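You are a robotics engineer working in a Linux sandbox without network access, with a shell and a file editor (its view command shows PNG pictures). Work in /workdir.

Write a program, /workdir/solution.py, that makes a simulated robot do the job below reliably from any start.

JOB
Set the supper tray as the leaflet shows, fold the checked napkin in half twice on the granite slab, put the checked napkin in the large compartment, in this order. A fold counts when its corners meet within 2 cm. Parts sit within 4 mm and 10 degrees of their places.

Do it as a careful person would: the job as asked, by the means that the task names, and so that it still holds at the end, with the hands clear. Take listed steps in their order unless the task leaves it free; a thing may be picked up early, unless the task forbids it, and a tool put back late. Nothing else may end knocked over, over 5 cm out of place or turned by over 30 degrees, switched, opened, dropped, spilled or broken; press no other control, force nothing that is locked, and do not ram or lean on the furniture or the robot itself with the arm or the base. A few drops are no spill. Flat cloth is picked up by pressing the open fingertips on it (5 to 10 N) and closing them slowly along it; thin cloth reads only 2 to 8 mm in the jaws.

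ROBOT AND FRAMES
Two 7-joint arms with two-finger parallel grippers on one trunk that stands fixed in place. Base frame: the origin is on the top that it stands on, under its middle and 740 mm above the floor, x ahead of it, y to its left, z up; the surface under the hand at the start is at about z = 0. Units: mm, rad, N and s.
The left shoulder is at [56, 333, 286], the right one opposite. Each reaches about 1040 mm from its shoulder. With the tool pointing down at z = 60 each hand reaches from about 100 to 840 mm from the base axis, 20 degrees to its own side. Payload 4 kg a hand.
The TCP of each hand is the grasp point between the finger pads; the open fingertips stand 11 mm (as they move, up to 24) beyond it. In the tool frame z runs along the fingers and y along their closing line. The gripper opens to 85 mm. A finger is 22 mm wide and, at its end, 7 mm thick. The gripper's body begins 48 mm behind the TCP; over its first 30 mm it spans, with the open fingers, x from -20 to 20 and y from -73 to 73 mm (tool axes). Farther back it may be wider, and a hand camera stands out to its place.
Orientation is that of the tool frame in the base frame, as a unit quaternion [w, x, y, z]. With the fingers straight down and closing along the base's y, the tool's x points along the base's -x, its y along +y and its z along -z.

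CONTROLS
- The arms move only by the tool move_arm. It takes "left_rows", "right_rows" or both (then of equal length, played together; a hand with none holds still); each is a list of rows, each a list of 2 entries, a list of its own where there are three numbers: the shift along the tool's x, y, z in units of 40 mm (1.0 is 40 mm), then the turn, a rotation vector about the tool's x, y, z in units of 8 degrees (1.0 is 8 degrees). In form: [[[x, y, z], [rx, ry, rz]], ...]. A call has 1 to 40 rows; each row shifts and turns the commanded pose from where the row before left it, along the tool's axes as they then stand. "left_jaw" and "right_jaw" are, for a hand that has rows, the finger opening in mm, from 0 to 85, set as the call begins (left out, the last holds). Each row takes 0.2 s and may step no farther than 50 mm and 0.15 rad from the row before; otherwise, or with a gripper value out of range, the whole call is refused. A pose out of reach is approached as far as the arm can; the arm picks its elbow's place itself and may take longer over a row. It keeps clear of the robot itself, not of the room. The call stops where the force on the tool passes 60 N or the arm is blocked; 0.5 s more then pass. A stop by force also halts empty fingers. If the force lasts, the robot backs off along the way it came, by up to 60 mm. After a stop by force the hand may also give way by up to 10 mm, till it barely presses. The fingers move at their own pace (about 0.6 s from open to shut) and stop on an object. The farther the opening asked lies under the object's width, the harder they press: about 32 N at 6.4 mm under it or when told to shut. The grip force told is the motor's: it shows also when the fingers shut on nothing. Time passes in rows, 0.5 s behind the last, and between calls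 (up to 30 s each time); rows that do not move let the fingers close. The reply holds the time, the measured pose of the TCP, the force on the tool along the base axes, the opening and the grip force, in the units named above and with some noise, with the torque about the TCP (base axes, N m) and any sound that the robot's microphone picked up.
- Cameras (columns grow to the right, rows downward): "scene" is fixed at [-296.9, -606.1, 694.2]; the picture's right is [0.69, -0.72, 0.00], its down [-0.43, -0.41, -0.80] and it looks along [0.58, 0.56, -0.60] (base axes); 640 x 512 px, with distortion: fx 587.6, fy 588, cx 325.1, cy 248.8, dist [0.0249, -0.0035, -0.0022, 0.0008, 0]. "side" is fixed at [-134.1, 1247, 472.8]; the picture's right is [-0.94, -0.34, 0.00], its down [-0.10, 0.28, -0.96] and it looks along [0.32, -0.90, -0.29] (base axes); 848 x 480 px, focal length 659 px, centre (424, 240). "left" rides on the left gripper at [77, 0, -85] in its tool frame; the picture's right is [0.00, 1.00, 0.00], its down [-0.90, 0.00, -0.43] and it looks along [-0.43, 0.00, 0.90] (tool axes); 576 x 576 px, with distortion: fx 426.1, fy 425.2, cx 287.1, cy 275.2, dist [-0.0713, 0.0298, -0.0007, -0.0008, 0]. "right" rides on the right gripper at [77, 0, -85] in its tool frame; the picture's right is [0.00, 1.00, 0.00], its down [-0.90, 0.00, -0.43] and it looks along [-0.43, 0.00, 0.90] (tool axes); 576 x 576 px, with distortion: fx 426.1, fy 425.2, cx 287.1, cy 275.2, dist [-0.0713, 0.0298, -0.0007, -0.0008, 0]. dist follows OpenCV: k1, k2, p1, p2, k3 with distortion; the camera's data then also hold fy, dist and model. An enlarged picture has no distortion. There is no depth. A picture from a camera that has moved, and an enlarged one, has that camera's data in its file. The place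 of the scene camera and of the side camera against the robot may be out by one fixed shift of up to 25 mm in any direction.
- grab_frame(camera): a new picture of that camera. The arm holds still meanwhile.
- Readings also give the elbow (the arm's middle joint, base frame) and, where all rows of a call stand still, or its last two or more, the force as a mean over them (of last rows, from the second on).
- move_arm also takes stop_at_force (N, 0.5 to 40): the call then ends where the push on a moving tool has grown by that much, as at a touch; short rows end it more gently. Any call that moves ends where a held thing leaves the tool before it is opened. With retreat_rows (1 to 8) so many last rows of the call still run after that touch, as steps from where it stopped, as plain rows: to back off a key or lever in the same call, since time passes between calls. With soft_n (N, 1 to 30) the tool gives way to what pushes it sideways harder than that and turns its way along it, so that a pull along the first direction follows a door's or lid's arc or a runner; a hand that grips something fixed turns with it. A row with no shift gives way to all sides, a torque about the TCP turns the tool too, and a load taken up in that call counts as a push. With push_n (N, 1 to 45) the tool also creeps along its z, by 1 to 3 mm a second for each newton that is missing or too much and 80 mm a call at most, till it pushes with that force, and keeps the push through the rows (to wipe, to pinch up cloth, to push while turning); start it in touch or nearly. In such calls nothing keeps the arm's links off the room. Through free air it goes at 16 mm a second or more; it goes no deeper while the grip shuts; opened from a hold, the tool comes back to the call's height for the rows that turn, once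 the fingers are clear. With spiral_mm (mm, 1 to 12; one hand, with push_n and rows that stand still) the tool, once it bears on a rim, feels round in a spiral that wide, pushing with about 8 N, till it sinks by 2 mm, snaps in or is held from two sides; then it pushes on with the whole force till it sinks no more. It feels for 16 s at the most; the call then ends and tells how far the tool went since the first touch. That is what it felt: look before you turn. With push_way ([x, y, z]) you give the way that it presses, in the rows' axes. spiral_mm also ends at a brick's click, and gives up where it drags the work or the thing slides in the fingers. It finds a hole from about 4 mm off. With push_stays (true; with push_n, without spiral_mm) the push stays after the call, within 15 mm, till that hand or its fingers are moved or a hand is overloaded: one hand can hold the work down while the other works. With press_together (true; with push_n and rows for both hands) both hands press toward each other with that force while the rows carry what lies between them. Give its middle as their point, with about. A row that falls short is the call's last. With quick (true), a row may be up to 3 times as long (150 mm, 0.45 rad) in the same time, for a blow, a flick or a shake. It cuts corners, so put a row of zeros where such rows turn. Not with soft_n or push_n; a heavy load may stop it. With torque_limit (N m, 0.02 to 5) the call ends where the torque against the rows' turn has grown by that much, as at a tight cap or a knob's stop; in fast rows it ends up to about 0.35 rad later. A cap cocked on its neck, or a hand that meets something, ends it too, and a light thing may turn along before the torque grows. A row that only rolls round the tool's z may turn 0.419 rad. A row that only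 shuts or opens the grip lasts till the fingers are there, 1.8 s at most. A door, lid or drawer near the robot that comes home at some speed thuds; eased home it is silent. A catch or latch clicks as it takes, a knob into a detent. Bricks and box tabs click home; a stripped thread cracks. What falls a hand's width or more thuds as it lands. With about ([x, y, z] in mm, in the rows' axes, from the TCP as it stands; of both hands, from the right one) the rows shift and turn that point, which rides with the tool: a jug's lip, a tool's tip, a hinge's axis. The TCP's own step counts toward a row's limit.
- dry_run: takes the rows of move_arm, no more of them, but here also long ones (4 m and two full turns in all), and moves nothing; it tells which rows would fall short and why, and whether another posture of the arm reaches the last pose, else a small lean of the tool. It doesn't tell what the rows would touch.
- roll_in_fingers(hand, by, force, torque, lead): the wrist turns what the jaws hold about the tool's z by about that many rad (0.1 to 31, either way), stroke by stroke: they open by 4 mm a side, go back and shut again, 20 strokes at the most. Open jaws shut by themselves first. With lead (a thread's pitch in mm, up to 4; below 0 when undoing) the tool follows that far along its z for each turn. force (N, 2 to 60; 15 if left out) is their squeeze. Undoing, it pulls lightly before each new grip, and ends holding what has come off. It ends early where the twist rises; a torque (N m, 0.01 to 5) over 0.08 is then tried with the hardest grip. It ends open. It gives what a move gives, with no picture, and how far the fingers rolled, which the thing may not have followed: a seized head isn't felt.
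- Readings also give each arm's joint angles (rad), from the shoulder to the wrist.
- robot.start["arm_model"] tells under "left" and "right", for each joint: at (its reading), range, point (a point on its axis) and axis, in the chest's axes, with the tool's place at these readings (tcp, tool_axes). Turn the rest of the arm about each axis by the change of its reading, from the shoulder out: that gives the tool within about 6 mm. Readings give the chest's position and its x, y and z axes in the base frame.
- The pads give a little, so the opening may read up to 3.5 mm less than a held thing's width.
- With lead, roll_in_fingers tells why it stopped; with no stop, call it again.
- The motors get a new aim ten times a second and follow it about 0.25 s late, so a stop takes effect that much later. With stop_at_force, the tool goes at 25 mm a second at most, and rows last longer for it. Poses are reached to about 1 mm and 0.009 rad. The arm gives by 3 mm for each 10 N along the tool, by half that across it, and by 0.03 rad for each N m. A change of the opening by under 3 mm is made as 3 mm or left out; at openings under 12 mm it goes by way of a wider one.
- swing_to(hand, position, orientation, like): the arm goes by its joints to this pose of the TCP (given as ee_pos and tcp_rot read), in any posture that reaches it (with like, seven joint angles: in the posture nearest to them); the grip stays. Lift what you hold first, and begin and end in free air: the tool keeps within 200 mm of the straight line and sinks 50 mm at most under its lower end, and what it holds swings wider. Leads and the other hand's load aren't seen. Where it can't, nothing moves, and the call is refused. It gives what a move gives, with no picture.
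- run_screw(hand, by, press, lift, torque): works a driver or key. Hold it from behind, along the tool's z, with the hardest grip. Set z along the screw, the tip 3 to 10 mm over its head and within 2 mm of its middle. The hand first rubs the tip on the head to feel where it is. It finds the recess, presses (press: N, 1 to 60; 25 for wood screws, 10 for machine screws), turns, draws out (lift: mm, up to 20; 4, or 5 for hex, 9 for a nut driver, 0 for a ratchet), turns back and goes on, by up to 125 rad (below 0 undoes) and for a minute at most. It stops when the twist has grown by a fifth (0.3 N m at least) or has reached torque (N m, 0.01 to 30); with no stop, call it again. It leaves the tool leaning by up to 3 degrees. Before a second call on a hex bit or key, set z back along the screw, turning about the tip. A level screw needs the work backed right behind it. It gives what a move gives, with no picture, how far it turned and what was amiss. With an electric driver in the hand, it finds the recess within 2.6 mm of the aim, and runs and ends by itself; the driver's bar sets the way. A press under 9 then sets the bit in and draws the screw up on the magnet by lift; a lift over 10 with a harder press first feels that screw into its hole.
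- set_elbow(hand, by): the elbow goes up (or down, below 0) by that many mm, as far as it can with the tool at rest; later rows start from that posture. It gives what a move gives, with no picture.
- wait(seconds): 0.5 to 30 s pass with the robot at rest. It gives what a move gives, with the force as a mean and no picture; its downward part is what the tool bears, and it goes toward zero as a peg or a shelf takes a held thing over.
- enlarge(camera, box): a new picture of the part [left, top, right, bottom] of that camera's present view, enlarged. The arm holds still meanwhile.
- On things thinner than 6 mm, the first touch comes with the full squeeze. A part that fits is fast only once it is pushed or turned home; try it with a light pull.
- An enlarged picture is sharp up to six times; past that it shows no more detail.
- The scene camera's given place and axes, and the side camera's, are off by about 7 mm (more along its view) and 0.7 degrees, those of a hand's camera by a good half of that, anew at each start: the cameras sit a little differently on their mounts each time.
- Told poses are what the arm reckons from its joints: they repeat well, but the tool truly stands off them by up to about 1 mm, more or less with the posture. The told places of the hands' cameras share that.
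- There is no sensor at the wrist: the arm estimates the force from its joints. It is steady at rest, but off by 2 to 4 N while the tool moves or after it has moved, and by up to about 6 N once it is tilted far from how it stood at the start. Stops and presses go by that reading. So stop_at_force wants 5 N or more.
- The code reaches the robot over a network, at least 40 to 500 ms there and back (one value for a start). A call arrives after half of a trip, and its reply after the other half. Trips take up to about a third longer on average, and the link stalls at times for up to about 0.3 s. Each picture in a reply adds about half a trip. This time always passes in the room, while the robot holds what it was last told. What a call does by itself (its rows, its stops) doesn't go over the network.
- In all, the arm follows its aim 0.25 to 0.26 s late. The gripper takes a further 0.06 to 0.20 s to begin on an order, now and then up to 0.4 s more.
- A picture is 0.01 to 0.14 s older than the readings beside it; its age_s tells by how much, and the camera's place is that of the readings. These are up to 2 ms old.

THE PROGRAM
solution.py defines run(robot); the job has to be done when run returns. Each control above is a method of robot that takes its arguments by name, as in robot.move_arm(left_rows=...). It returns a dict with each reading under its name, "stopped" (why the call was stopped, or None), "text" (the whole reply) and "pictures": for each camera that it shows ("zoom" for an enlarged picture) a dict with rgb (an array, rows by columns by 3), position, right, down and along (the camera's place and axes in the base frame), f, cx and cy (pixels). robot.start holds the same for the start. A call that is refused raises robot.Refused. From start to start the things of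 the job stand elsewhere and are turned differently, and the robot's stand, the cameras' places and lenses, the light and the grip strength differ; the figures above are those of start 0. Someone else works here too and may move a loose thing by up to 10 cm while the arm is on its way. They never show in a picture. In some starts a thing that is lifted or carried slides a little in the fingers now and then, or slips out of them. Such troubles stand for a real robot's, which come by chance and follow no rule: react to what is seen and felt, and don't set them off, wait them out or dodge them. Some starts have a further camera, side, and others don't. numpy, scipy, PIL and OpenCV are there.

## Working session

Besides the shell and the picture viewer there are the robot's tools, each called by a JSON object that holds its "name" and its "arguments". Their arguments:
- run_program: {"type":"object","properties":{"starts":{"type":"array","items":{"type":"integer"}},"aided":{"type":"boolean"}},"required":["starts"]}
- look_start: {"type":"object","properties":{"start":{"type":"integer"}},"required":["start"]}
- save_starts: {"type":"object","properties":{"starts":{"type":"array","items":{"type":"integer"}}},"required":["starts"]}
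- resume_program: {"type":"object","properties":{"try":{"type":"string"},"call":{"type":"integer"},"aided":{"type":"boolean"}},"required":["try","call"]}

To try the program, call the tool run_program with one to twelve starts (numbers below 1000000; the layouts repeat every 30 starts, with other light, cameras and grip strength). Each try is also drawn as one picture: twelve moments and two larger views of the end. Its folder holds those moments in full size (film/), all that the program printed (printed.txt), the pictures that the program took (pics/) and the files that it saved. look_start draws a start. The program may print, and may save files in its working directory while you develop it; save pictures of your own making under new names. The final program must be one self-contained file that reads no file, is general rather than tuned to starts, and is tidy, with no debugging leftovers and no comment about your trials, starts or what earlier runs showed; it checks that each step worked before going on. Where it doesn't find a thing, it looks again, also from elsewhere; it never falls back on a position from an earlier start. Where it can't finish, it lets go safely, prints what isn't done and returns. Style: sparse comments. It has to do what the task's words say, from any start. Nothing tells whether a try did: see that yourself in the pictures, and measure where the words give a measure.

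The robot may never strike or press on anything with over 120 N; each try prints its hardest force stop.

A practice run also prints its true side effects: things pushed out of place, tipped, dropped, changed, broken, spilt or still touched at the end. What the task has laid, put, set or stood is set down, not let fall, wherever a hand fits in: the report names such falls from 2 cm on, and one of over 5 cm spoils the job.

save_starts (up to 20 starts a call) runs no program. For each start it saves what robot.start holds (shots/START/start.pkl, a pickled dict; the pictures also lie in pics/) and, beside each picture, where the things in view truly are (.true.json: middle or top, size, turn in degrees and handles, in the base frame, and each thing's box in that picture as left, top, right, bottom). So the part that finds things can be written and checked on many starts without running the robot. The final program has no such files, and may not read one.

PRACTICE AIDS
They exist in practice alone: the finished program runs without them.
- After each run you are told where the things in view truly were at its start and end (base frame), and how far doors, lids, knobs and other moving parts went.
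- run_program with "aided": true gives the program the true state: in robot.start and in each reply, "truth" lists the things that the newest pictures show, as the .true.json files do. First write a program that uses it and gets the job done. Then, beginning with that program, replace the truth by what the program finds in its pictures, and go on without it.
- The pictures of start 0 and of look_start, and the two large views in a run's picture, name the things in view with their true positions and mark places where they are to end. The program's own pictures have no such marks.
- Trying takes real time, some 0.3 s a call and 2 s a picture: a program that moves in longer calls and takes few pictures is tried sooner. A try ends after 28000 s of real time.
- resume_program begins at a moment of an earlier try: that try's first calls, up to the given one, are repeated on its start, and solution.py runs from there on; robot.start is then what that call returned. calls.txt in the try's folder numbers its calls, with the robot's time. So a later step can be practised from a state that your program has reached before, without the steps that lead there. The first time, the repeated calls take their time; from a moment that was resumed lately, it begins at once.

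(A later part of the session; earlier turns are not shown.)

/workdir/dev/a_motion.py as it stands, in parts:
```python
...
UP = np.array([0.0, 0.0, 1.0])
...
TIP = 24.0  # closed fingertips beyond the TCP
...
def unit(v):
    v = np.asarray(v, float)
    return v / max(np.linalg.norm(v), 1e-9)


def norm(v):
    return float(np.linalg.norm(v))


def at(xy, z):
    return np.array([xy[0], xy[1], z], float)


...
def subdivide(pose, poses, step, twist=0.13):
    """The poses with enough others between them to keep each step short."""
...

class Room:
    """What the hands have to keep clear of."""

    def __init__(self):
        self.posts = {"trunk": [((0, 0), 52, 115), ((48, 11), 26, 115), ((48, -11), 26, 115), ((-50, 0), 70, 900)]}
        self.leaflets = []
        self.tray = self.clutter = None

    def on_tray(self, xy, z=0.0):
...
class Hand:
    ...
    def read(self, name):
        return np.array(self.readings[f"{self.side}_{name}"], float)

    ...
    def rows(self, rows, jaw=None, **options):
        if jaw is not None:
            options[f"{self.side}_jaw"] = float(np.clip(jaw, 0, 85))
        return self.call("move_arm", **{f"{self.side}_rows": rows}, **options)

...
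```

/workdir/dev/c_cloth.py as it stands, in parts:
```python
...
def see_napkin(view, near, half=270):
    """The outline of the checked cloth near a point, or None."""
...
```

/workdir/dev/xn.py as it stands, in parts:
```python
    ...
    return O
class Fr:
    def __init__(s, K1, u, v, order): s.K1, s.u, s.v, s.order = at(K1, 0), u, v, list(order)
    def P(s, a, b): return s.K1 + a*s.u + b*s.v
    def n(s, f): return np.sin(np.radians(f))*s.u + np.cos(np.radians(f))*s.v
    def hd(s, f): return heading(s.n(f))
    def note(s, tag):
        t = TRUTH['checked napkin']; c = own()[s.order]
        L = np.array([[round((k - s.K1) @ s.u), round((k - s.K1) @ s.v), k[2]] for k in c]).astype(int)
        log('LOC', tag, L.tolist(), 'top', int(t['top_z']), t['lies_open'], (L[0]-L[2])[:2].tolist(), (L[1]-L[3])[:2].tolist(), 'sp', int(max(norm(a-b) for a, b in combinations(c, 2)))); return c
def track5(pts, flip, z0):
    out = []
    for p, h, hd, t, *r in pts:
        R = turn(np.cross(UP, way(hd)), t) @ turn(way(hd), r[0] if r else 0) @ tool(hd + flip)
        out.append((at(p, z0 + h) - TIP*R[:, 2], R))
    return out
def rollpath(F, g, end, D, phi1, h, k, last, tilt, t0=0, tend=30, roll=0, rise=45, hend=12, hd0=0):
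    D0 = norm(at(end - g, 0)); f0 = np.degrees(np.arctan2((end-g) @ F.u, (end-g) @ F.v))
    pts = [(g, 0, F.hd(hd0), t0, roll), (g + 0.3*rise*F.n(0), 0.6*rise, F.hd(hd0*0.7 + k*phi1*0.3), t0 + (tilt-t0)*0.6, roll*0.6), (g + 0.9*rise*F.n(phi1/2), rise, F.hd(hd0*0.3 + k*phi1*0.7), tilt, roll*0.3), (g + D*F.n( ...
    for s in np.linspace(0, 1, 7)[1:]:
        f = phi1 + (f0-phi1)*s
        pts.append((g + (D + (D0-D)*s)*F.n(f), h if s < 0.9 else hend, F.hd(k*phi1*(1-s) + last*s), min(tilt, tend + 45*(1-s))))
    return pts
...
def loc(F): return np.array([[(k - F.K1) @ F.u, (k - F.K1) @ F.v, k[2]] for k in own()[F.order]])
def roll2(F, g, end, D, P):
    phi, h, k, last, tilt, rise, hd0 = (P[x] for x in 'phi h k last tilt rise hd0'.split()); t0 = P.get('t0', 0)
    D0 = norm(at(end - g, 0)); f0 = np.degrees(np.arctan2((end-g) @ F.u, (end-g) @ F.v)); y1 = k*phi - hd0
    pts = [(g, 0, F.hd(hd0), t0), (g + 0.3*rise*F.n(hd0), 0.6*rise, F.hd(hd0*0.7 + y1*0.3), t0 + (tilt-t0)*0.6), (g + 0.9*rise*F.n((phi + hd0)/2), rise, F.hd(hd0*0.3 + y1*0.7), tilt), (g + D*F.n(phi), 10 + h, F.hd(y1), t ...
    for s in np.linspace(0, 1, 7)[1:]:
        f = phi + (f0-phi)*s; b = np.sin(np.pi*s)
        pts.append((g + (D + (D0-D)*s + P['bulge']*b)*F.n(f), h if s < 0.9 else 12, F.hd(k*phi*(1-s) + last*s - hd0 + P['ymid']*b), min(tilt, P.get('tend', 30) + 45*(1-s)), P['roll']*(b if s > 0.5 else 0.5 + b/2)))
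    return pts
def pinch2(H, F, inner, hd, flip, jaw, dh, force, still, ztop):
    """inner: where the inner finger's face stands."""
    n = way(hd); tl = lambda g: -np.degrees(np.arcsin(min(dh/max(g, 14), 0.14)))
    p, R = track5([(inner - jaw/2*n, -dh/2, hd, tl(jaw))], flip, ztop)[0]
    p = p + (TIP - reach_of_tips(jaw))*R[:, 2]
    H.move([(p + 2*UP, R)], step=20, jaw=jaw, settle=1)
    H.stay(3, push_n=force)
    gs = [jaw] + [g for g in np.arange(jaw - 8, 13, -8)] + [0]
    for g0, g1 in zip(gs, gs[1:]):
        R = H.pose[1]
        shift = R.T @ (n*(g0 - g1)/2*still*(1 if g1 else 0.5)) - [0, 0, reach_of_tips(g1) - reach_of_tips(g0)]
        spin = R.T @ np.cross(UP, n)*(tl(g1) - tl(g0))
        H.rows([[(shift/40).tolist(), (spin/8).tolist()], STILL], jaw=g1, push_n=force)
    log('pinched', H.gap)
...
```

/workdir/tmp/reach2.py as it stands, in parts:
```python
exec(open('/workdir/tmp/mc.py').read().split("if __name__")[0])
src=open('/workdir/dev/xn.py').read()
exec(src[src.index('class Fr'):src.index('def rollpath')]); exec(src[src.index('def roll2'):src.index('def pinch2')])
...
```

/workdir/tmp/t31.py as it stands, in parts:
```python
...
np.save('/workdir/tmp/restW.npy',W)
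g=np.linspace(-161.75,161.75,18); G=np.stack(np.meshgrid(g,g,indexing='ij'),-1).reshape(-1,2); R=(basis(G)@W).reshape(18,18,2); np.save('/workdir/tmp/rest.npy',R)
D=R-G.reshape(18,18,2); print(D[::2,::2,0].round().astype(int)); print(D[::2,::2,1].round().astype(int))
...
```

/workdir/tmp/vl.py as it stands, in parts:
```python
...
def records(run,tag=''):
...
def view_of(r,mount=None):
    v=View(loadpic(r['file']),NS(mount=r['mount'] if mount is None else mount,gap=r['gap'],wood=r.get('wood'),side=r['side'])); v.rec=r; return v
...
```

View /workdir/tmp/m1.png

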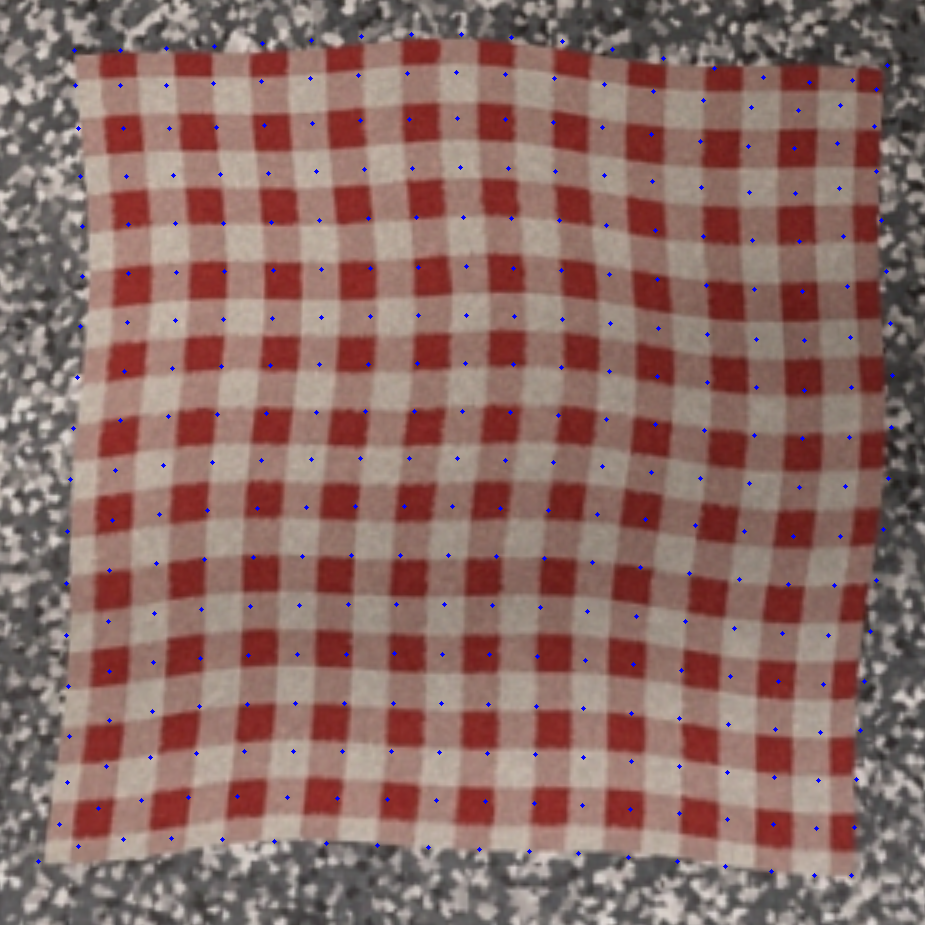

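```bash
cd /workdir; cat > tmp/t32.py <<'E'
exec(open('/workdir/tmp/vl.py').read())
out=[]
for run in('030_start5521','030_start5581'):
    r=[r for r in records(run) if r['tag']=='flat'][0]; V=view_of(r); C=np.array(r['truth']['checked napkin']['own_corners']); c=C.mean(0); O=see_napkin(V,at(c,9.5))
    NL,NR,FR,FL=C[:,:2]; t=np.linspace(0,1,18); dev=[]
    for pairs,ax in((((NR,NL),(FR,FL)),0),(((NR,FR),(NL,FL)),1)):
        d=[]
        for a,b in pairs:
            s=min(O.sides,key=lambda s:norm(s[:,:2].mean(0)-(a+b)/2))[:,:2]; k=(s-a)[:,1-ax]/(b-a)[1-ax]; o=np.argsort(k); e=(s[:,ax]-(a[ax]+k*(b-a)[ax]))[o]; k=k[o]
            p=np.polyfit(k,e,7); e0,e1=e[:3].mean(),e[-3:].mean(); y=np.interp(t,k,e); y=y-(e0+(e1-e0)*t); d.append(y); print(y)
        dev.append(np.mean(d,0))
    out.append(dev)
f,g=np.mean(out,0); t=np.linspace(0,1,18)
R=(NR+t[:,None,None]*(FR-NR)+t[None,:,None]*(NL-NR))+np.stack([np.tile(f,(18,1)),np.tile(g[:,None],(1,18))],-1)
np.save('/workdir/tmp/rest.npy',R-c[:2]); print(f,g)
E
python tmp/t32.py
cat > tmp/sim.py <<'E'
import numpy as np, cv2, time, scipy.sparse as sp
from itertools import product, combinations
from scipy.spatial.transform import Rotation
_s=open('/workdir/dev/a_motion.py').read(); exec(_s[:_s.index('class Room')])
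_s=open('/workdir/dev/xn.py').read(); exec(_s[_s.index('class Fr'):_s.index('def rollpath')]); exec(_s[_s.index('def roll2'):_s.index('def pinch2')])
np.set_printoptions(precision=1, suppress=True, linewidth=200)
N=18; CELL=323.3/17; f32=np.float32
REST=np.load('/workdir/tmp/rest.npy')   # [i: near->far, j: right->left]
def rest_for(order):
    """rest shape indexed [u,v] in the frame of K1"""
    ij={0:(0,17),1:(0,0),2:(17,0),3:(17,17)}; a,b,c=(np.array(ij[k]) for k in order[:3]); du,dv=(b-a)//17,(c-a)//17
    I=a+np.arange(N)[:,None,None]*du+np.arange(N)[None,:,None]*dv; R=REST[I[...,0],I[...,1]]; R=R-R[0,0]
    u=unit(R[-1,0]+R[-1,-1]-R[0,-1]); v=np.array([-u[1],u[0]]); v*=np.sign(v@R[0,-1])
    return np.stack([R@u,R@v,0*R[...,0]],-1)
class Mesh:
    def __init__(s,R,diag):
        s.R=R.reshape(-1,3); idx=np.arange(N*N).reshape(N,N); a,b,c,d=idx[:-1,:-1].ravel(),idx[1:,:-1].ravel(),idx[1:,1:].ravel(),idx[:-1,1:].ravel()
        s.diag=diag; s.tris=np.vstack([np.c_[a,b,c],np.c_[a,c,d]] if diag>0 else [np.c_[a,b,d],np.c_[b,c,d]]); E={}
        for t in s.tris:
            for k in range(3): E.setdefault(tuple(sorted((t[k],t[(k+1)%3]))),[]).append(t[(k+2)%3])
        e=np.array(list(E)); n=len(e); s.e=e
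        s.D=sp.csr_matrix((np.r_[np.ones(n),-np.ones(n)],(np.r_[np.arange(n),np.arange(n)],np.r_[e[:,0],e[:,1]])),shape=(n,N*N),dtype=f32); s.Dt=s.D.T.tocsr()
        s.L=np.linalg.norm(s.D@s.R,axis=1).astype(f32); Q=sp.lil_matrix((N*N,N*N)); P=s.R
        cot=lambda o,p,q:(P[p]-P[o])@(P[q]-P[o])/norm(np.cross(P[p]-P[o],P[q]-P[o]))
        for (i,j),o in E.items():
            if len(o)==2:
                k,l=o; a01,a02,a03,a04=cot(i,j,k),cot(i,l,j),cot(j,k,i),cot(j,i,l); c=np.array([a03+a04,a01+a02,-(a01+a03),-(a02+a04)])
                A=(norm(np.cross(P[j]-P[i],P[k]-P[i]))+norm(np.cross(P[j]-P[i],P[l]-P[i])))/2; v=[i,j,k,l]; Q[np.ix_(v,v)]+=np.outer(c,c)/A
        s.Q=(Q.tocsr()*9810/CELL**2).astype(f32)   # times c^3 gives acceleration
    def weights(s,uv):
        g=np.clip(np.asarray(uv,float)/CELL,0,N-1-1e-6); i=g.astype(int); x,y=(g-i).T; base=i[:,0]*N+i[:,1]
        if s.diag>0: m=np.minimum(x,y); w=np.c_[1-x-y+m,x-m,y-m,m]
        else: m=np.maximum(x+y-1,0); w=np.c_[1-x-y+m,x-m,y-m,m]
        return sp.csr_matrix((w.ravel(),(np.repeat(np.arange(len(g)),4),(base[:,None]+[0,N,1,N+1]).ravel())),shape=(len(g),N*N),dtype=f32)
class Sim:
    """X: [vertex, 3, batch]"""
    def __init__(s,mesh,B,c=12,k=1e5,mu=1.0,drag=2.0,dt=None):
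        s.m,s.B=mesh,B; s.X=np.repeat(mesh.R[...,None],B,2).astype(f32); s.V=0*s.X; b=lambda x:np.broadcast_to(np.asarray(x,f32),(B,))
        s.c3,s.k,s.mu,s.drag=b(c)**3,b(k),b(mu),drag; s.dt=dt or 0.42/np.sqrt(np.max(s.k)); s.extra=None
    def mul(s,A,X): return (A@X.reshape(len(X),-1)).reshape(-1,3,s.B)
    def step(s,force=None):
        m,dt=s.m,f32(s.dt); Y=s.X+s.V*(dt*f32(0.6)); d=s.mul(m.D,Y); l=np.sqrt(d[:,0]**2+d[:,1]**2+d[:,2]**2); d*=((m.L[:,None]/l-1)*s.k)[:,None]
        A=s.mul(m.Dt,d); A-=s.mul(m.Q,s.X+s.V*f32(0.004))*s.c3; A[:,2]-=9810
        if force: force(A,Y)
        if s.extra: s.extra(A,Y)
        V=s.V; V*=f32(1-s.drag*dt); V+=A*dt; j=np.maximum(-s.X[:,2]/dt-V[:,2],0); V[:,2]+=j
        V[:,:2]*=np.maximum(1-s.mu*j/(np.sqrt(V[:,0]**2+V[:,1]**2)+1e-6),0)[:,None]; s.X+=V*dt
    def corners(s): return s.X[[0,(N-1)*N,N-1,N*N-1]].transpose(2,0,1)
def resample(paths,n):
    """paths: lists of fingertip poses, one for each row; to n+1 even samples"""
    P,R=[],[]
    for W in paths:
        p=np.array([w[0] for w in W]); r=np.array([w[1] for w in W]); t=np.linspace(0,len(W)-1,n+1); i=np.minimum(t.astype(int),len(W)-2); f=t-i
        P.append(p[i]*(1-f[:,None])+p[i+1]*f[:,None]); R.append(r[i]*(1-f[:,None,None])+r[i+1]*f[:,None,None])
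    from scipy.ndimage import gaussian_filter1d as gf
    return np.stack(P,-1).astype(f32),np.stack(R,-1).astype(f32)
def blockw(mesh,uvs):
    """one sparse matrix acting on X[vertex*3*batch]"""
    B=len(uvs); out=None; rows=[];cols=[];vals=[]
    for b,uv in enumerate(uvs):
        W=mesh.weights(uv).tocoo()
        for c in range(3): rows.append((W.row*3+c)*B+b); cols.append((W.col*3+c)*B+b); vals.append(W.data)
    W=sp.csr_matrix((np.concatenate(vals),(np.concatenate(rows),np.concatenate(cols))),shape=(len(uvs[0])*3*B,N*N*3*B),dtype=f32); return W,W.T.tocsr()
def draw(X,mesh,size=300,az=-60,el=35,centre=(160,200,0),span=460,tip=None):
    a,e=np.radians([az,el]); eye=np.array([np.cos(a)*np.cos(e),np.sin(a)*np.cos(e),np.sin(e)]); r=unit(np.cross(UP,eye)); up=np.cross(eye,r)
    P=X-centre; px=np.c_[P@r,-(P@up)]*size/span+[size/2,size*0.4]; im=np.full((int(size*0.8),size,3),90,np.uint8); T=mesh.tris
    n=np.cross(X[T[:,1]]-X[T[:,0]],X[T[:,2]]-X[T[:,0]]); n/=np.linalg.norm(n,axis=1)[:,None]+1e-9; L=unit(eye+[0.5,0.3,0.8])
    for t in np.argsort((P@eye)[T].mean(1)+3*(n[:,2]<-0.5)*8+X[T][:,:,2].mean(1)*2):
        col=np.array([200,220,255] if n[t]@eye>0 else [255,190,120])*(0.35+0.65*abs(n[t]@L)); q=np.int32(px[T[t]]*16)
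        cv2.fillConvexPoly(im,q,col.tolist(),cv2.LINE_8,4); cv2.polylines(im,[q],True,(col*0.8).tolist(),1,cv2.LINE_8,4)
    for v in (0,(N-1)*N,N-1,N*N-1): cv2.circle(im,tuple(map(int,px[v])),2,(0,0,255),-1)
    return im
def fold1(S,specs,frames=None,T=5.0,release=True):
    """specs: dicts with a, m (flap), and path: fingertip poses whose y axis is along +v at the start"""
    mesh,B=S.m,S.B; g=np.array(list(product((-10,0,10),(0,0.25,0.5,0.75,1))))
    uvs=[np.c_[p['a']+g[:,0],p['m']*(1-g[:,1])] for p in specs]; W,Wt=blockw(mesh,uvs); get=lambda Y:(W@Y.ravel()).reshape(-1,3,B)
    X0=get(S.X); hinge=X0[5]; m=np.array([p['m'] for p in specs],f32); h=(g[:,1][:,None]*m).astype(f32); drag=np.array([p.get('drag',p['m']/2) for p in specs],f32); kg=S.k*f32(0.7)
    def pull(target):
        def force(A,Y): A+=(Wt@((target-get(Y))*kg).ravel()).reshape(A.shape)
        return force
    n=int(0.8/S.dt); flat=X0-np.repeat(X0[::5],5,0)
    for i in range(n):
        t=min(1,i/n*1.3); b=t*np.pi/2; tg=X0.copy(); tg[:,0]=X0[:,0]*(1-t)+t*(hinge[0]+g[:,:1]); tg[:,1]=hinge[1]-drag*t-h*np.cos(b); tg[:,2]=h*np.sin(b); S.step(pull(tg))
    out={'shut':S.corners().copy()}; start=np.stack([hinge[0],hinge[1]-drag,0*m],0)
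    paths=[p['path'](start[:,b],out['shut'][b]) for b,p in enumerate(specs)]; n=int(T/S.dt); P,R=resample(paths,n)
    local=np.einsum('ijb,nib->njb',R[0],tg-P[0]).astype(f32)
    for i in range(n+int(0.4/S.dt)):
        j=min(i,n); S.step(pull(P[j]+(R[j][None]*local[:,None]).sum(2)))
        if frames is not None and i%(n//10)==0: frames.append(S.X.copy())
    out['held']=S.corners().copy()
    if release:
        g2=np.array(list(product(np.arange(-19,20,6.3),np.arange(0,60,6.3)))); W,Wt=blockw(mesh,[g2+[p['a'],0] for p in specs]); Rt=R[-1]; z=Rt[:,2]
        for i in range(int(2.0/S.dt)):
            t=i*S.dt; half=np.interp(t,[0,0.3],[1,11]); p=P[-1]+UP[:,None]*np.interp(t,[0.7,0.9,1.4],[0,8,70])-z*np.interp(t,[0.7,0.9,1.4],[0,12,25])
            def force(A,Y):
                L=(Rt[None]*(get(Y)-p)[:,:,None]).sum(1); pen=np.abs(L[:,1])-half+1; ins=(np.abs(L[:,0])<12)&(L[:,2]<-1.5)&(pen>0)&(pen<6)&(pen<-L[:,2])
                A+=(Wt@(-(ins*pen*np.sign(L[:,1]))[:,None]*Rt[None,:,1]*kg*f32(0.1)).astype(f32).ravel()).reshape(A.shape)
            S.step(force if t<1.5 else None)
        if frames is not None: frames.append(S.X.copy())
    out['one']=S.corners().copy(); return out
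BASE = dict(phi=24, short=.96, rise=45, h=20, k=2, last=-15, tilt=38, bulge=0, ymid=0, roll=0, step=25, hd0=0)
F0=Fr(np.zeros(3),np.array([1.,0,0]),np.array([0,1.,0]),range(4))
def tips(pts,step=25):
    W=track5(pts,-90,0); W=[W[0]]+subdivide(W[0],W[1:],step); return [(p+TIP*r[:,2],r) for p,r in W]
def old(du,dv,a=74,m=36,**k):
    P=dict(BASE,**k)
    def path(g,K):
        mm=m+2; phi=np.radians(P['phi']); D=2*((161.5-mm)*np.cos(phi)-a*np.sin(phi))*P['short']
        return tips(roll2(F0,at(g,0),at(K[2],0)+[a+du,10-mm+dv,0],D,P))
    return dict(a=a,m=m,path=path)
def show(out,b): 
    K=out['one'][b]; H=out['held'][b]; return 'held %s %s one %s %s'%(*[x.round().astype(int).tolist() for x in (H[0]-H[2],H[1]-H[3],K[0]-K[2],K[1]-K[3])],)
E
cat > tmp/s1.py <<'E'
exec(open('/workdir/tmp/sim.py').read())
import sys
diag=int(sys.argv[1]); mesh=Mesh(rest_for([3,0,2,1]),diag); combos=list(product((8,12,16,22),(0.5,1.0),((0,-8,-15),(0,-8,-2))))
for k in(3e4,):
    t=time.time(); S=Sim(mesh,len(combos),c=[c[0] for c in combos],k=k,mu=[c[1] for c in combos]); fr=[]
    out=fold1(S,[old(c[2][0],c[2][1],last=c[2][2]) for c in combos],fr)
    for b,c in enumerate(combos): print(diag,k,c,'shut',out['shut'][b].round().astype(int)[:,:].tolist(),show(out,b),'top',int(S.X[:,2,b].max()))
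    print(time.time()-t)
cv2.imwrite('/workdir/tmp/s%d.png'%(diag>0),np.vstack([np.hstack([draw(fr[i][:,:,b],mesh) for i in(2,4,6,8,10,11)]) for b in(2,6,10,14)]))
E
(OMP_NUM_THREADS=1 python tmp/s1.py 1 > tmp/r1.txt & OMP_NUM_THREADS=1 python tmp/s1.py -1 > tmp/r2.txt; wait); cat tmp/r1.txt tmp/r2.txt | sed 's/, /,/g'
```

```text
[-0.   0.7  1.8  3.9  6.9  7.5  6.6  6.8  6.9  7.7  9.   9.4  8.9  6.2  3.7  0.9 -0.2 -0.2]
[ 0.   0.1  0.7 -0.2 -0.3  1.   2.6  5.5  7.6  8.1  7.9  5.6  3.2  1.7  0.8  0.3  0.3  0.2]
[-0.2 -0.3  0.3  1.2  0.9  0.4 -2.2 -4.2 -5.4 -6.9 -5.5 -4.  -2.6 -0.8 -0.8 -0.3  0.1 -0.2]
[ 0.4  0.1 -1.8 -3.3 -4.2 -4.2 -4.8 -3.9 -4.4 -4.7 -6.4 -7.8 -8.4 -7.8 -6.  -3.7 -1.9  0.5]
[-0.3  0.6  1.9  4.1  7.1  7.6  7.7  6.9  7.2  8.3  9.3 10.   9.6  7.1  4.7  1.8 -0.  -0.3]
[-0.  -0.3  0.1 -0.6 -0.9  0.4  2.5  5.1  7.2  7.6  7.4  5.1  2.7  1.8  1.2  0.3  0.4  0.3]
[-0.2 -0.1  0.8  1.7  1.6  0.5 -1.6 -3.7 -5.2 -6.9 -5.3 -4.2 -2.7 -1.1 -0.9 -0.8 -0.1 -0. ]
[ 0.3  0.3 -0.9 -2.5 -3.8 -3.9 -4.6 -4.4 -4.1 -4.5 -6.3 -7.7 -7.9 -8.2 -6.7 -4.4 -2.1  0. ]
[-0.1  0.3  1.1  1.8  3.2  4.1  4.8  6.1  7.2  7.9  8.4  7.5  6.1  4.2  2.6  0.8  0.1  0. ] [ 0.1  0.  -0.4 -0.7 -1.4 -1.8 -3.3 -4.  -4.8 -5.8 -5.9 -5.9 -5.4 -4.5 -3.6 -2.3 -1.   0.1]
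1 30000.0 (8,0.5,(0,-8,-15)) shut [[9,-1,3],[323,0,0],[-7,324,0],[316,324,0]] held [70,-14,0] [-79,-208,0] one [69,-15,0] [-79,-208,0] top 17
1 30000.0 (8,0.5,(0,-8,-2)) shut [[9,-1,3],[323,0,0],[-7,324,0],[316,324,0]] held [84,-15,0] [-53,-194,0] one [79,-58,0] [-53,-194,0] top 18
1 30000.0 (8,1.0,(0,-8,-15)) shut [[8,-1,4],[323,0,0],[-7,324,0],[316,324,0]] held [84,-12,0] [-75,-222,0] one [89,-14,0] [-75,-222,0] top 24
1 30000.0 (8,1.0,(0,-8,-2)) shut [[8,-1,4],[323,0,0],[-7,324,0],[316,324,0]] held [108,-24,1] [-73,-224,0] one [111,-27,0] [-73,-224,0] top 22
1 30000.0 (12,0.5,(0,-8,-15)) shut [[-4,24,18],[323,0,0],[-7,324,0],[316,324,0]] held [9,0,5] [-48,-169,0] one [15,0,0] [-48,-169,0] top 17
1 30000.0 (12,0.5,(0,-8,-2)) shut [[-4,24,18],[323,0,0],[-7,324,0],[316,324,0]] held [12,4,4] [-46,-173,0] one [20,3,0] [-46,-173,0] top 17
1 30000.0 (12,1.0,(0,-8,-15)) shut [[-4,18,19],[323,0,0],[-7,324,0],[316,324,0]] held [84,-22,0] [-64,-224,0] one [89,-25,0] [-64,-224,0] top 20
1 30000.0 (12,1.0,(0,-8,-2)) shut [[-4,18,19],[323,0,0],[-7,324,0],[316,324,0]] held [91,-24,0] [-64,-222,0] one [94,-27,0] [-64,-222,0] top 18
1 30000.0 (16,0.5,(0,-8,-15)) shut [[-3,7,17],[323,0,0],[-7,324,0],[316,324,0]] held [1,-12,9] [10,-88,0] one [10,-11,0] [10,-88,0] top 13
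1 30000.0 (16,0.5,(0,-8,-2)) shut [[-3,7,17],[323,0,0],[-7,324,0],[316,324,0]] held [2,-10,10] [10,-90,0] one [10,-11,0] [10,-90,0] top 14
1 30000.0 (16,1.0,(0,-8,-15)) shut [[-2,6,16],[323,0,0],[-7,324,0],[316,324,0]] held [3,-12,6] [-42,-205,0] one [18,-10,0] [-42,-205,0] top 16
1 30000.0 (16,1.0,(0,-8,-2)) shut [[-2,6,16],[323,0,0],[-7,324,0],[316,324,0]] held [4,-11,6] [-42,-205,0] one [20,-9,0] [-42,-205,0] top 16
1 30000.0 (22,0.5,(0,-8,-15)) shut [[-3,8,20],[323,0,0],[-7,324,0],[316,324,0]] held [-2,-14,15] [10,-62,0] one [8,-11,0] [10,-62,0] top 14
1 30000.0 (22,0.5,(0,-8,-2)) shut [[-3,8,20],[323,0,0],[-7,324,0],[316,324,0]] held [0,-12,15] [9,-62,0] one [9,-11,0] [10,-62,0] top 14
1 30000.0 (22,1.0,(0,-8,-15)) shut [[-3,8,19],[323,0,0],[-7,324,0],[316,324,0]] held [-1,-15,13] [15,-111,0] one [20,-8,0] [15,-111,0] top 13
1 30000.0 (22,1.0,(0,-8,-2)) shut [[-3,8,19],[323,0,0],[-7,324,0],[316,324,0]] held [1,-13,14] [16,-117,0] one [24,-7,0] [16,-117,0] top 17
0.9534809589385986
-1 30000.0 (8,0.5,(0,-8,-15)) shut [[19,1,0],[323,0,0],[-7,324,0],[316,324,0]] held [90,-25,0] [20,-72,0] one [102,-33,0] [22,-72,0] top 18
-1 30000.0 (8,0.5,(0,-8,-2)) shut [[19,1,0],[323,0,0],[-7,324,0],[316,324,0]] held [90,-24,0] [22,-80,0] one [105,-33,0] [24,-79,0] top 18
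-1 30000.0 (8,1.0,(0,-8,-15)) shut [[15,2,0],[323,0,0],[-7,324,0],[316,324,0]] held [99,-37,0] [-34,-224,0] one [104,-41,0] [-32,-225,0] top 18
-1 30000.0 (8,1.0,(0,-8,-2)) shut [[15,2,0],[323,0,0],[-7,324,0],[316,324,0]] held [92,-32,0] [-34,-225,0] one [88,-33,0] [-33,-226,0] top 18
-1 30000.0 (12,0.5,(0,-8,-15)) shut [[14,-1,0],[323,0,0],[-7,324,0],[316,324,0]] held [74,-51,0] [10,-96,0] one [71,-60,0] [11,-97,0] top 18
-1 30000.0 (12,0.5,(0,-8,-2)) shut [[14,-1,0],[323,0,0],[-7,324,0],[316,324,0]] held [75,-49,0] [11,-96,0] one [73,-56,0] [12,-97,0] top 18
-1 30000.0 (12,1.0,(0,-8,-15)) shut [[12,0,0],[323,0,0],[-7,324,0],[316,324,0]] held [91,-27,0] [-23,-208,0] one [112,-34,0] [-23,-208,0] top 18
-1 30000.0 (12,1.0,(0,-8,-2)) shut [[12,0,0],[323,0,0],[-7,324,0],[316,324,0]] held [100,-28,0] [-23,-209,0] one [115,-35,0] [-23,-209,0] top 18
-1 30000.0 (16,0.5,(0,-8,-15)) shut [[13,-1,0],[323,0,0],[-7,324,0],[316,324,0]] held [68,-46,0] [18,-62,0] one [65,-45,0] [21,-63,0] top 18
-1 30000.0 (16,0.5,(0,-8,-2)) shut [[13,-1,0],[323,0,0],[-7,324,0],[316,324,0]] held [69,-43,0] [18,-62,0] one [61,-38,0] [21,-63,0] top 18
-1 30000.0 (16,1.0,(0,-8,-15)) shut [[11,1,0],[323,0,0],[-7,324,0],[316,324,0]] held [91,-40,0] [17,-147,0] one [90,-41,0] [17,-147,0] top 18
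-1 30000.0 (16,1.0,(0,-8,-2)) shut [[11,1,0],[323,0,0],[-7,324,0],[316,324,0]] held [91,-40,0] [18,-151,0] one [92,-40,0] [17,-150,0] top 18
-1 30000.0 (22,0.5,(0,-8,-15)) shut [[3,2,15],[323,0,0],[-7,324,0],[316,324,0]] held [7,-11,4] [19,-64,0] one [18,-13,0] [22,-65,0] top 17
-1 30000.0 (22,0.5,(0,-8,-2)) shut [[3,2,15],[323,0,0],[-7,324,0],[316,324,0]] held [11,-8,2] [26,-80,0] one [25,-13,0] [22,-68,0] top 16
-1 30000.0 (22,1.0,(0,-8,-15)) shut [[3,3,14],[323,0,0],[-7,324,0],[316,324,0]] held [92,-45,0] [26,-100,0] one [103,-52,0] [29,-100,0] top 16
-1 30000.0 (22,1.0,(0,-8,-2)) shut [[3,3,14],[323,0,0],[-7,324,0],[316,324,0]] held [94,-44,0] [25,-159,0] one [107,-58,0] [37,-145,0] top 15
0.981088399887085
```

```bash
cd /workdir; cat > tmp/s1.py <<'E'
exec(open('/workdir/tmp/sim.py').read())
import sys
diag=int(sys.argv[1]); mesh=Mesh(rest_for([3,0,2,1]),diag); combos=list(product((12,17,24,32),(0.4,0.9),((0,-8,-15),)))
for k in(5e5,5e6):
    t=time.time(); S=Sim(mesh,len(combos),c=[c[0] for c in combos],k=k,mu=[c[1] for c in combos]); fr=[]
    out=fold1(S,[old(c[2][0],c[2][1],last=c[2][2]) for c in combos],fr)
    for b,c in enumerate(combos): print(diag,k,c[:2],'shut',out['shut'][b].round().astype(int)[:,:].tolist(),show(out,b),'top',int(S.X[:,2,b].max()))
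    print(time.time()-t)
cv2.imwrite('/workdir/tmp/s%d.png'%(diag>0),np.vstack([np.hstack([draw(fr[i][:,:,b],mesh) for i in(2,4,6,8,10,11)]) for b in(0,2,4,6)]))
E
(OMP_NUM_THREADS=1 python tmp/s1.py 1 > tmp/r1.txt & OMP_NUM_THREADS=1 python tmp/s1.py -1 > tmp/r2.txt; wait); cat tmp/r1.txt tmp/r2.txt | sed 's/, /,/g'
```

```text
1 500000.0 (12,0.4) shut [[0,6,36],[319,-9,0],[-15,307,0],[308,317,0]] held [45,4,1] [-119,-117,0] one [38,3,0] [-122,-114,0] top 21
1 500000.0 (12,0.9) shut [[-1,34,32],[319,-5,0],[-11,313,0],[311,320,0]] held [70,-3,2] [-46,-124,0] one [62,-1,0] [-45,-122,0] top 40
1 500000.0 (17,0.4) shut [[-1,11,37],[321,-8,0],[-15,307,0],[308,317,0]] held [16,-6,25] [-57,-76,0] one [13,-3,0] [-47,-77,0] top 19
1 500000.0 (17,0.9) shut [[-2,13,36],[322,-4,0],[-11,313,0],[311,320,0]] held [4,0,26] [-98,-97,0] one [5,9,0] [-98,-97,0] top 34
1 500000.0 (24,0.4) shut [[-1,10,37],[321,-8,0],[-15,307,0],[308,316,0]] held [13,-13,32] [5,-18,0] one [13,-4,0] [14,-20,0] top 19
1 500000.0 (24,0.9) shut [[-2,14,36],[322,-4,0],[-11,313,0],[311,320,0]] held [2,-4,29] [-9,-8,0] one [-3,-16,0] [-3,-8,0] top 28
1 500000.0 (32,0.4) shut [[0,6,37],[321,-8,0],[-15,308,0],[309,317,0]] held [11,-18,34] [8,-18,0] one [11,-8,0] [13,-19,0] top 17
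1 500000.0 (32,0.9) shut [[-1,9,35],[322,-4,0],[-11,314,0],[311,320,0]] held [2,-7,34] [0,-16,0] one [6,-9,0] [9,-19,0] top 16
3.037912368774414
1 5000000.0 (12,0.4) shut [[2,43,32],[311,-15,0],[-11,305,0],[313,310,0]] held [-46,-220,26] [-212,-164,0] one [-84,-259,0] [-191,-152,0] top 29
1 5000000.0 (12,0.9) shut [[0,38,32],[310,-11,0],[-13,307,0],[311,314,0]] held [-8,-4,26] [-143,-123,0] one [-2,7,0] [-145,-122,0] top 51
1 5000000.0 (17,0.4) shut [[-2,20,38],[312,-15,0],[-11,305,0],[312,310,0]] held [-18,-88,36] [-149,-197,0] one [-6,-55,6] [-152,-200,0] top 39
1 5000000.0 (17,0.9) shut [[-2,21,38],[314,-11,0],[-13,307,0],[310,314,0]] held [0,-20,34] [-49,-144,18] one [1,-11,6] [-48,-141,19] top 43
1 5000000.0 (24,0.4) shut [[-2,20,38],[314,-15,0],[-11,306,0],[313,310,0]] held [-27,-61,34] [-144,-160,0] one [-29,-60,0] [-149,-158,0] top 24
1 5000000.0 (24,0.9) shut [[-2,18,38],[315,-11,0],[-13,307,0],[310,314,0]] held [-3,-25,30] [-17,-13,0] one [-3,-20,0] [-3,0,0] top 22
1 5000000.0 (32,0.4) shut [[-1,12,38],[314,-15,0],[-10,306,0],[313,310,0]] held [-4,-9,34] [-94,-130,0] one [-10,-26,0] [-97,-129,0] top 33
1 5000000.0 (32,0.9) shut [[-1,15,38],[315,-11,0],[-13,307,0],[310,314,0]] held [0,-6,32] [-13,4,0] one [1,-19,0] [1,-11,0] top 25
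9.069125175476074
-1 500000.0 (12,0.4) shut [[24,-6,0],[324,-6,0],[-14,308,0],[309,319,0]] held [56,-6,2] [11,-18,0] one [56,-6,0] [17,-21,0] top 19
-1 500000.0 (12,0.9) shut [[21,-3,0],[325,-1,0],[-11,314,0],[314,324,0]] held [64,-29,0] [6,-17,0] one [52,-18,0] [15,-21,0] top 20
-1 500000.0 (17,0.4) shut [[16,-9,12],[324,-6,0],[-14,308,0],[309,319,0]] held [33,-7,4] [13,-19,0] one [15,-3,0] [17,-21,0] top 20
-1 500000.0 (17,0.9) shut [[15,-6,9],[325,-1,0],[-11,314,0],[314,324,0]] held [57,-39,0] [6,-17,0] one [51,-22,0] [17,-22,0] top 20
-1 500000.0 (24,0.4) shut [[1,6,37],[324,-6,0],[-14,308,0],[309,319,0]] held [15,-11,26] [13,-19,0] one [15,-4,0] [16,-20,0] top 20
-1 500000.0 (24,0.9) shut [[0,8,35],[325,-1,0],[-11,314,0],[314,324,0]] held [7,-10,27] [9,-18,0] one [16,-4,0] [16,-22,0] top 21
-1 500000.0 (32,0.4) shut [[0,11,38],[324,-6,0],[-14,308,0],[309,319,0]] held [13,-16,31] [14,-19,0] one [14,-5,0] [16,-20,0] top 21
-1 500000.0 (32,0.9) shut [[-1,14,38],[325,-1,0],[-10,314,0],[314,324,0]] held [6,-14,31] [10,-18,0] one [15,-5,0] [17,-22,0] top 22
2.8604631423950195
-1 5000000.0 (12,0.4) shut [[12,0,24],[314,-17,0],[-10,306,0],[314,308,0]] held [56,-63,0] [-25,7,0] one [40,-53,0] [-19,8,0] top 44
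-1 5000000.0 (12,0.9) shut [[11,5,24],[316,-14,0],[-12,308,0],[312,312,0]] held [52,-24,0] [-12,54,0] one [35,-35,0] [-28,50,0] top 41
-1 5000000.0 (17,0.4) shut [[-1,13,39],[315,-16,0],[-10,306,0],[314,308,0]] held [58,-104,0] [-18,-7,0] one [54,-112,0] [-9,-20,0] top 19
-1 5000000.0 (17,0.9) shut [[-1,25,37],[316,-12,0],[-12,308,0],[312,313,0]] held [35,-17,0] [-7,20,0] one [20,-25,0] [-9,18,0] top 20
-1 5000000.0 (24,0.4) shut [[0,11,39],[322,-7,33],[-9,306,0],[314,308,0]] held [26,-4,33] [18,-17,0] one [15,-4,0] [18,-17,0] top 23
-1 5000000.0 (24,0.9) shut [[-1,13,38],[323,6,40],[-12,308,0],[312,313,0]] held [6,-18,30] [-30,65,0] one [-21,8,0] [-28,65,0] top 22
-1 5000000.0 (32,0.4) shut [[0,11,39],[322,-7,33],[-9,306,0],[314,308,0]] held [10,-8,34] [-6,18,0] one [1,1,0] [-2,17,0] top 28
-1 5000000.0 (32,0.9) shut [[-1,14,38],[322,-3,34],[-11,308,0],[312,313,0]] held [-1,-11,33] [-15,33,0] one [-7,-4,0] [-9,26,0] top 24
9.009307622909546
```

```bash
cd /workdir; python - <<'E'
s=open('tmp/sim.py').read()
s=s.replace("tg[:,1]=hinge[1]-drag*t-h*np.cos(b); tg[:,2]=h*np.sin(b);","b=np.arccos(1-t*0.97); tg[:,1]=hinge[1]-drag*t-h*np.cos(b); tg[:,2]=np.where(vee,np.minimum(h,m-h),h)*np.sin(b);")
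s=s.replace("kg=S.k*f32(0.7)","kg=S.k*f32(0.7); vee=np.array([p.get('vee',True) for p in specs])")
s=s.replace("return dict(a=a,m=m,path=path)","return dict(a=a,m=m+2,drag=m/2,path=path)")
open('tmp/sim.py','w').write(s)
E
cat > tmp/s1.py <<'E'
exec(open('/workdir/tmp/sim.py').read())
import sys
diag=int(sys.argv[1]); mesh=Mesh(rest_for([3,0,2,1]),diag); combos=list(product((12,17,24),(0.5,1.0),((0,-8,-15),)))
for k in(1e6,4e6):
    t=time.time(); S=Sim(mesh,len(combos),c=[c[0] for c in combos],k=k,mu=[c[1] for c in combos]); fr=[]
    out=fold1(S,[old(c[2][0],c[2][1],last=c[2][2]) for c in combos],fr)
    for b,c in enumerate(combos): print(diag,k,c[:2],'shut',out['shut'][b].round().astype(int)[:,:].tolist(),show(out,b),'top',int(S.X[:,2,b].max()))
cv2.imwrite('/workdir/tmp/s%d.png'%(diag>0),np.vstack([np.hstack([draw(fr[i][:,:,b],mesh) for i in(0,2,4,6,10,11)]) for b in(1,3,5)]))
E
(OMP_NUM_THREADS=1 python tmp/s1.py 1 > tmp/r1.txt & OMP_NUM_THREADS=1 python tmp/s1.py -1 > tmp/r2.txt; wait); cat tmp/r1.txt tmp/r2.txt | sed 's/, /,/g'; grep -h "^LOC held" runs/021_*/log.txt | head -3; head -c 600 runs/021_start4683/rec.jsonl
```

```text
1 1000000.0 (12,0.5) shut [[4,-2,0],[320,-9,0],[-17,305,0],[306,316,0]] held [78,-89,0] [-80,-139,0] one [64,-66,0] [-72,-137,0] top 38
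1 1000000.0 (12,1.0) shut [[3,0,0],[321,-7,0],[-15,307,0],[307,318,0]] held [84,-20,0] [-60,-162,0] one [83,-19,0] [-60,-162,0] top 34
1 1000000.0 (17,0.5) shut [[4,-3,0],[321,-9,0],[-17,305,0],[306,316,0]] held [86,-28,0] [-107,-131,0] one [67,-7,0] [-105,-132,0] top 20
1 1000000.0 (17,1.0) shut [[4,-3,0],[322,-7,0],[-15,307,0],[308,318,0]] held [84,-18,0] [-113,-174,0] one [82,-21,0] [-113,-175,0] top 45
1 1000000.0 (24,0.5) shut [[5,-5,0],[321,-9,0],[-17,305,0],[306,316,0]] held [12,-39,0] [-1,-16,0] one [9,-44,0] [2,-16,0] top 18
1 1000000.0 (24,1.0) shut [[5,-5,0],[322,-6,0],[-15,307,0],[307,318,0]] held [26,-14,0] [-77,-172,0] one [3,-20,0] [-76,-174,0] top 27
1 4000000.0 (12,0.5) shut [[1,4,0],[319,-12,0],[-14,304,0],[309,312,0]] held [-16,39,6] [-166,-149,0] one [-21,43,0] [-165,-150,0] top 50
1 4000000.0 (12,1.0) shut [[2,1,0],[318,-10,0],[-16,304,0],[307,315,0]] held [84,37,0] [-95,-115,0] one [78,73,5] [-98,-112,0] top 51
1 4000000.0 (17,0.5) shut [[3,1,0],[319,-12,0],[-15,304,0],[309,312,0]] held [-150,-268,0] [-220,-168,0] one [-155,-241,0] [-191,-172,0] top 19
1 4000000.0 (17,1.0) shut [[3,0,0],[319,-9,0],[-16,304,0],[307,315,0]] held [43,65,0] [-183,-211,-8] one [18,74,0] [-182,-212,-1] top 45
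1 4000000.0 (24,0.5) shut [[3,-1,0],[319,-12,0],[-15,304,0],[308,313,0]] held [5,-43,0] [-9,-8,8] one [2,-36,0] [-7,-17,23] top 29
1 4000000.0 (24,1.0) shut [[4,-2,0],[319,-9,0],[-16,304,0],[307,315,0]] held [56,-5,0] [-62,-29,-1] one [39,-43,0] [-60,-29,-2] top 67
-1 1000000.0 (12,0.5) shut [[7,-6,0],[323,-7,0],[-16,305,0],[307,317,0]] held [63,-72,0] [13,-58,0] one [46,-79,0] [16,-60,0] top 22
-1 1000000.0 (12,1.0) shut [[6,-3,0],[325,-4,0],[-14,308,0],[309,321,0]] held [61,-58,0] [-30,-135,0] one [50,-61,0] [-30,-135,0] top 42
-1 1000000.0 (17,0.5) shut [[4,-2,0],[323,-8,0],[-16,305,0],[307,317,0]] held [58,-51,0] [13,-58,0] one [53,-55,0] [17,-59,0] top 21
-1 1000000.0 (17,1.0) shut [[3,0,0],[325,-4,0],[-14,308,0],[309,321,0]] held [60,-60,0] [-2,-19,0] one [57,-60,0] [-2,-19,0] top 19
-1 1000000.0 (24,0.5) shut [[5,-3,0],[323,-8,0],[-16,306,0],[307,317,0]] held [34,-10,0] [13,-19,0] one [14,-6,0] [15,-20,0] top 21
-1 1000000.0 (24,1.0) shut [[3,0,0],[325,-4,0],[-14,308,0],[309,321,0]] held [5,-34,0] [-32,-134,0] one [-2,-18,0] [-32,-134,0] top 33
-1 4000000.0 (12,0.5) shut [[7,-6,0],[321,-10,0],[-14,304,0],[309,312,0]] held [58,-68,0] [-7,-16,0] one [43,-71,0] [-6,-18,0] top 19
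-1 4000000.0 (12,1.0) shut [[8,-5,0],[321,-10,0],[-16,305,0],[308,315,0]] held [56,-58,0] [-8,-71,0] one [58,-59,0] [-7,-71,0] top 53
-1 4000000.0 (17,0.5) shut [[4,-2,0],[321,-12,0],[-14,304,0],[309,312,0]] held [45,-46,0] [-4,-18,0] one [32,-44,0] [-7,-19,4] top 19
-1 4000000.0 (17,1.0) shut [[4,-1,0],[321,-10,0],[-16,305,0],[308,315,0]] held [58,-56,0] [-8,-9,4] one [55,-57,0] [-7,-8,4] top 20
-1 4000000.0 (24,0.5) shut [[5,-4,0],[320,-13,0],[-15,304,0],[309,312,0]] held [21,-6,0] [-9,22,0] one [8,-15,0] [-10,18,0] top 22
-1 4000000.0 (24,1.0) shut [[5,-4,0],[321,-10,0],[-16,305,0],[307,315,0]] held [57,-50,0] [-34,-118,0] one [55,-51,0] [-33,-118,0] top 39
LOC held [[-6, 236], [299, 324], [-17, 304], [306, 313]] top 30 [11, -68] [-7, 12] sp 323 
LOC held [[157, 323], [132, 330], [153, 320], [144, 327]] top 50 [4, 3] [-12, 3] sp 25 
LOC held [[-11, 236], [289, 340], [-19, 300], [304, 311]] top 27 [8, -65] [-15, 28] sp 323 
{"kind": "shut", "K": [[16.5, -12.3, 9.0], [314.8, -11.4, 9.0], [-16.2, 304.6, 9.0], [306.8, 311.6, 9.0]], "gap": 2.0, "t": 38}
{"kind": "held", "K": [[-6.2, 236.0, 11.0], [299.2, 324.3, 9.0], [-17.2, 303.5, 9.0], [305.8, 312.5, 9.0]]}
{"kind": "one", "K": [[-11.0, 299.8, 13.0], [299.2, 324.3, 9.0], [-17.2, 304.5, 9.0], [305.8, 312.5, 9.0]]}
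{"kind": "shut", "K": [[159.7, -0.9, 9.0], [144.8, 313.8, 13.0], [153.6, -0.1, 9.0], [150.7, 319.9, 9.0]], "gap": 2.0, "t": 22}
{"kind": "held", "K": [[156.6, 323.1, 42.0], [131.5, 329.6, 12.0], [152.7, 320.0, 29.0], [143.6, 326.8, 9.0]]}
{"kind": "two", "
```

View /workdir/tmp/s0.png

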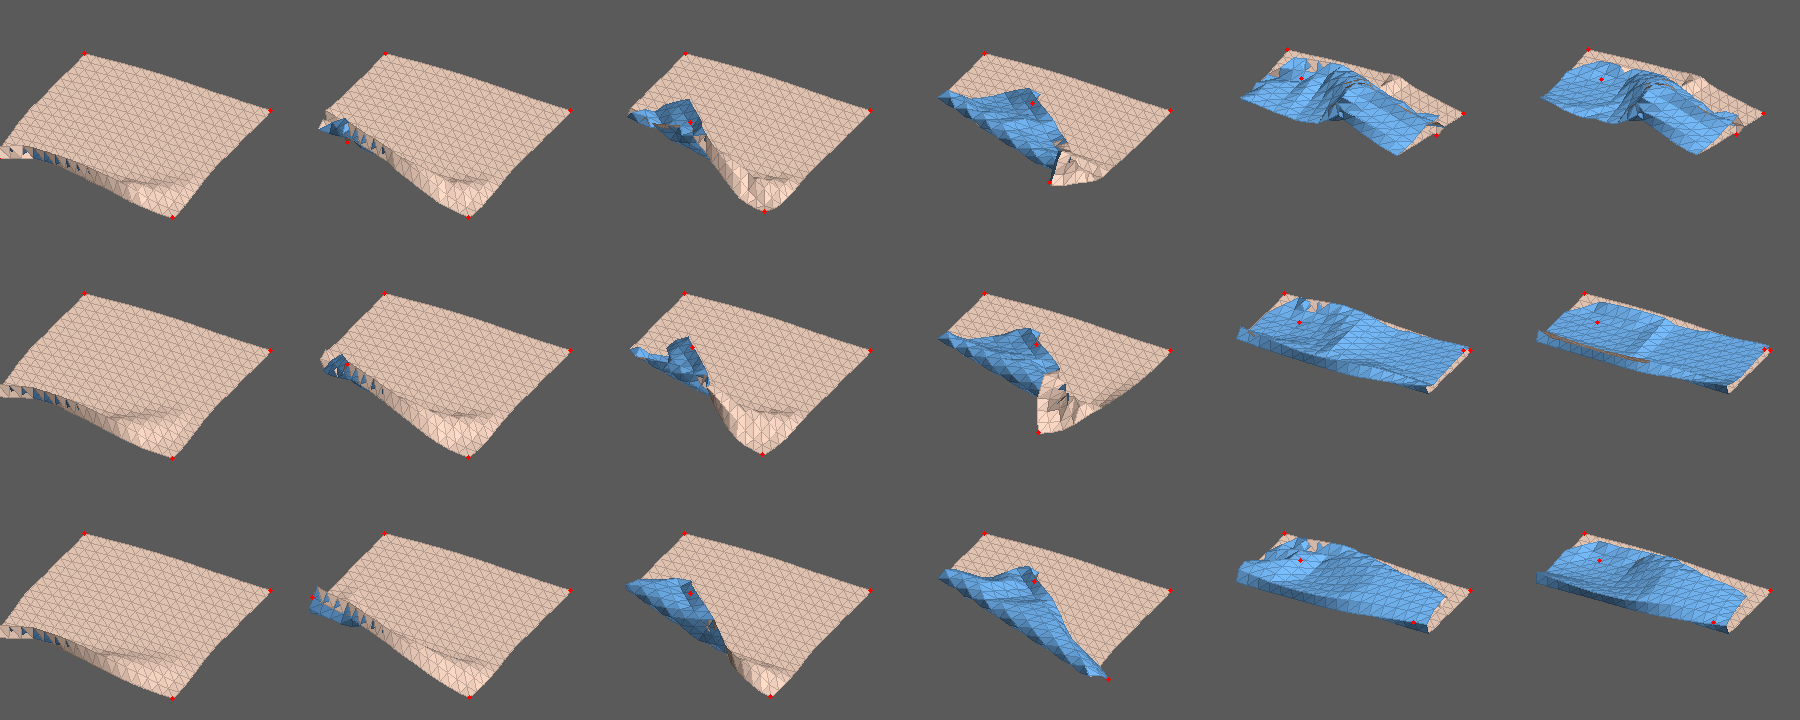

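```bash
cd /workdir; python - <<'E'
import cv2,numpy as np
fs=['runs/021_start4683/pics/014_right.png','runs/030_start5581/pics/024_right.png','runs/030_start5581/pics/027_right.png']
import glob
ims=[cv2.resize((255*(cv2.imread(f)[110:576,130:440]/255.)**0.7).astype(np.uint8),None,fx=1.7,fy=1.7,interpolation=cv2.INTER_CUBIC) for f in fs]
cv2.imwrite('tmp/m1.png',np.hstack(ims))
E
grep -h -o '"kind": "held".*' runs/030*/rec.jsonl
```

```text
"kind": "held", "K": [[1.9, 234.9, 15.0], [287.2, 202.4, 9.0], [-15.4, 303.4, 9.0], [307.5, 312.2, 9.0]]}
"kind": "held", "K": [[3.3, 236.2, 14.0], [298.1, 226.4, 10.0], [-18.6, 300.3, 9.0], [304.2, 313.8, 9.0]]}
```

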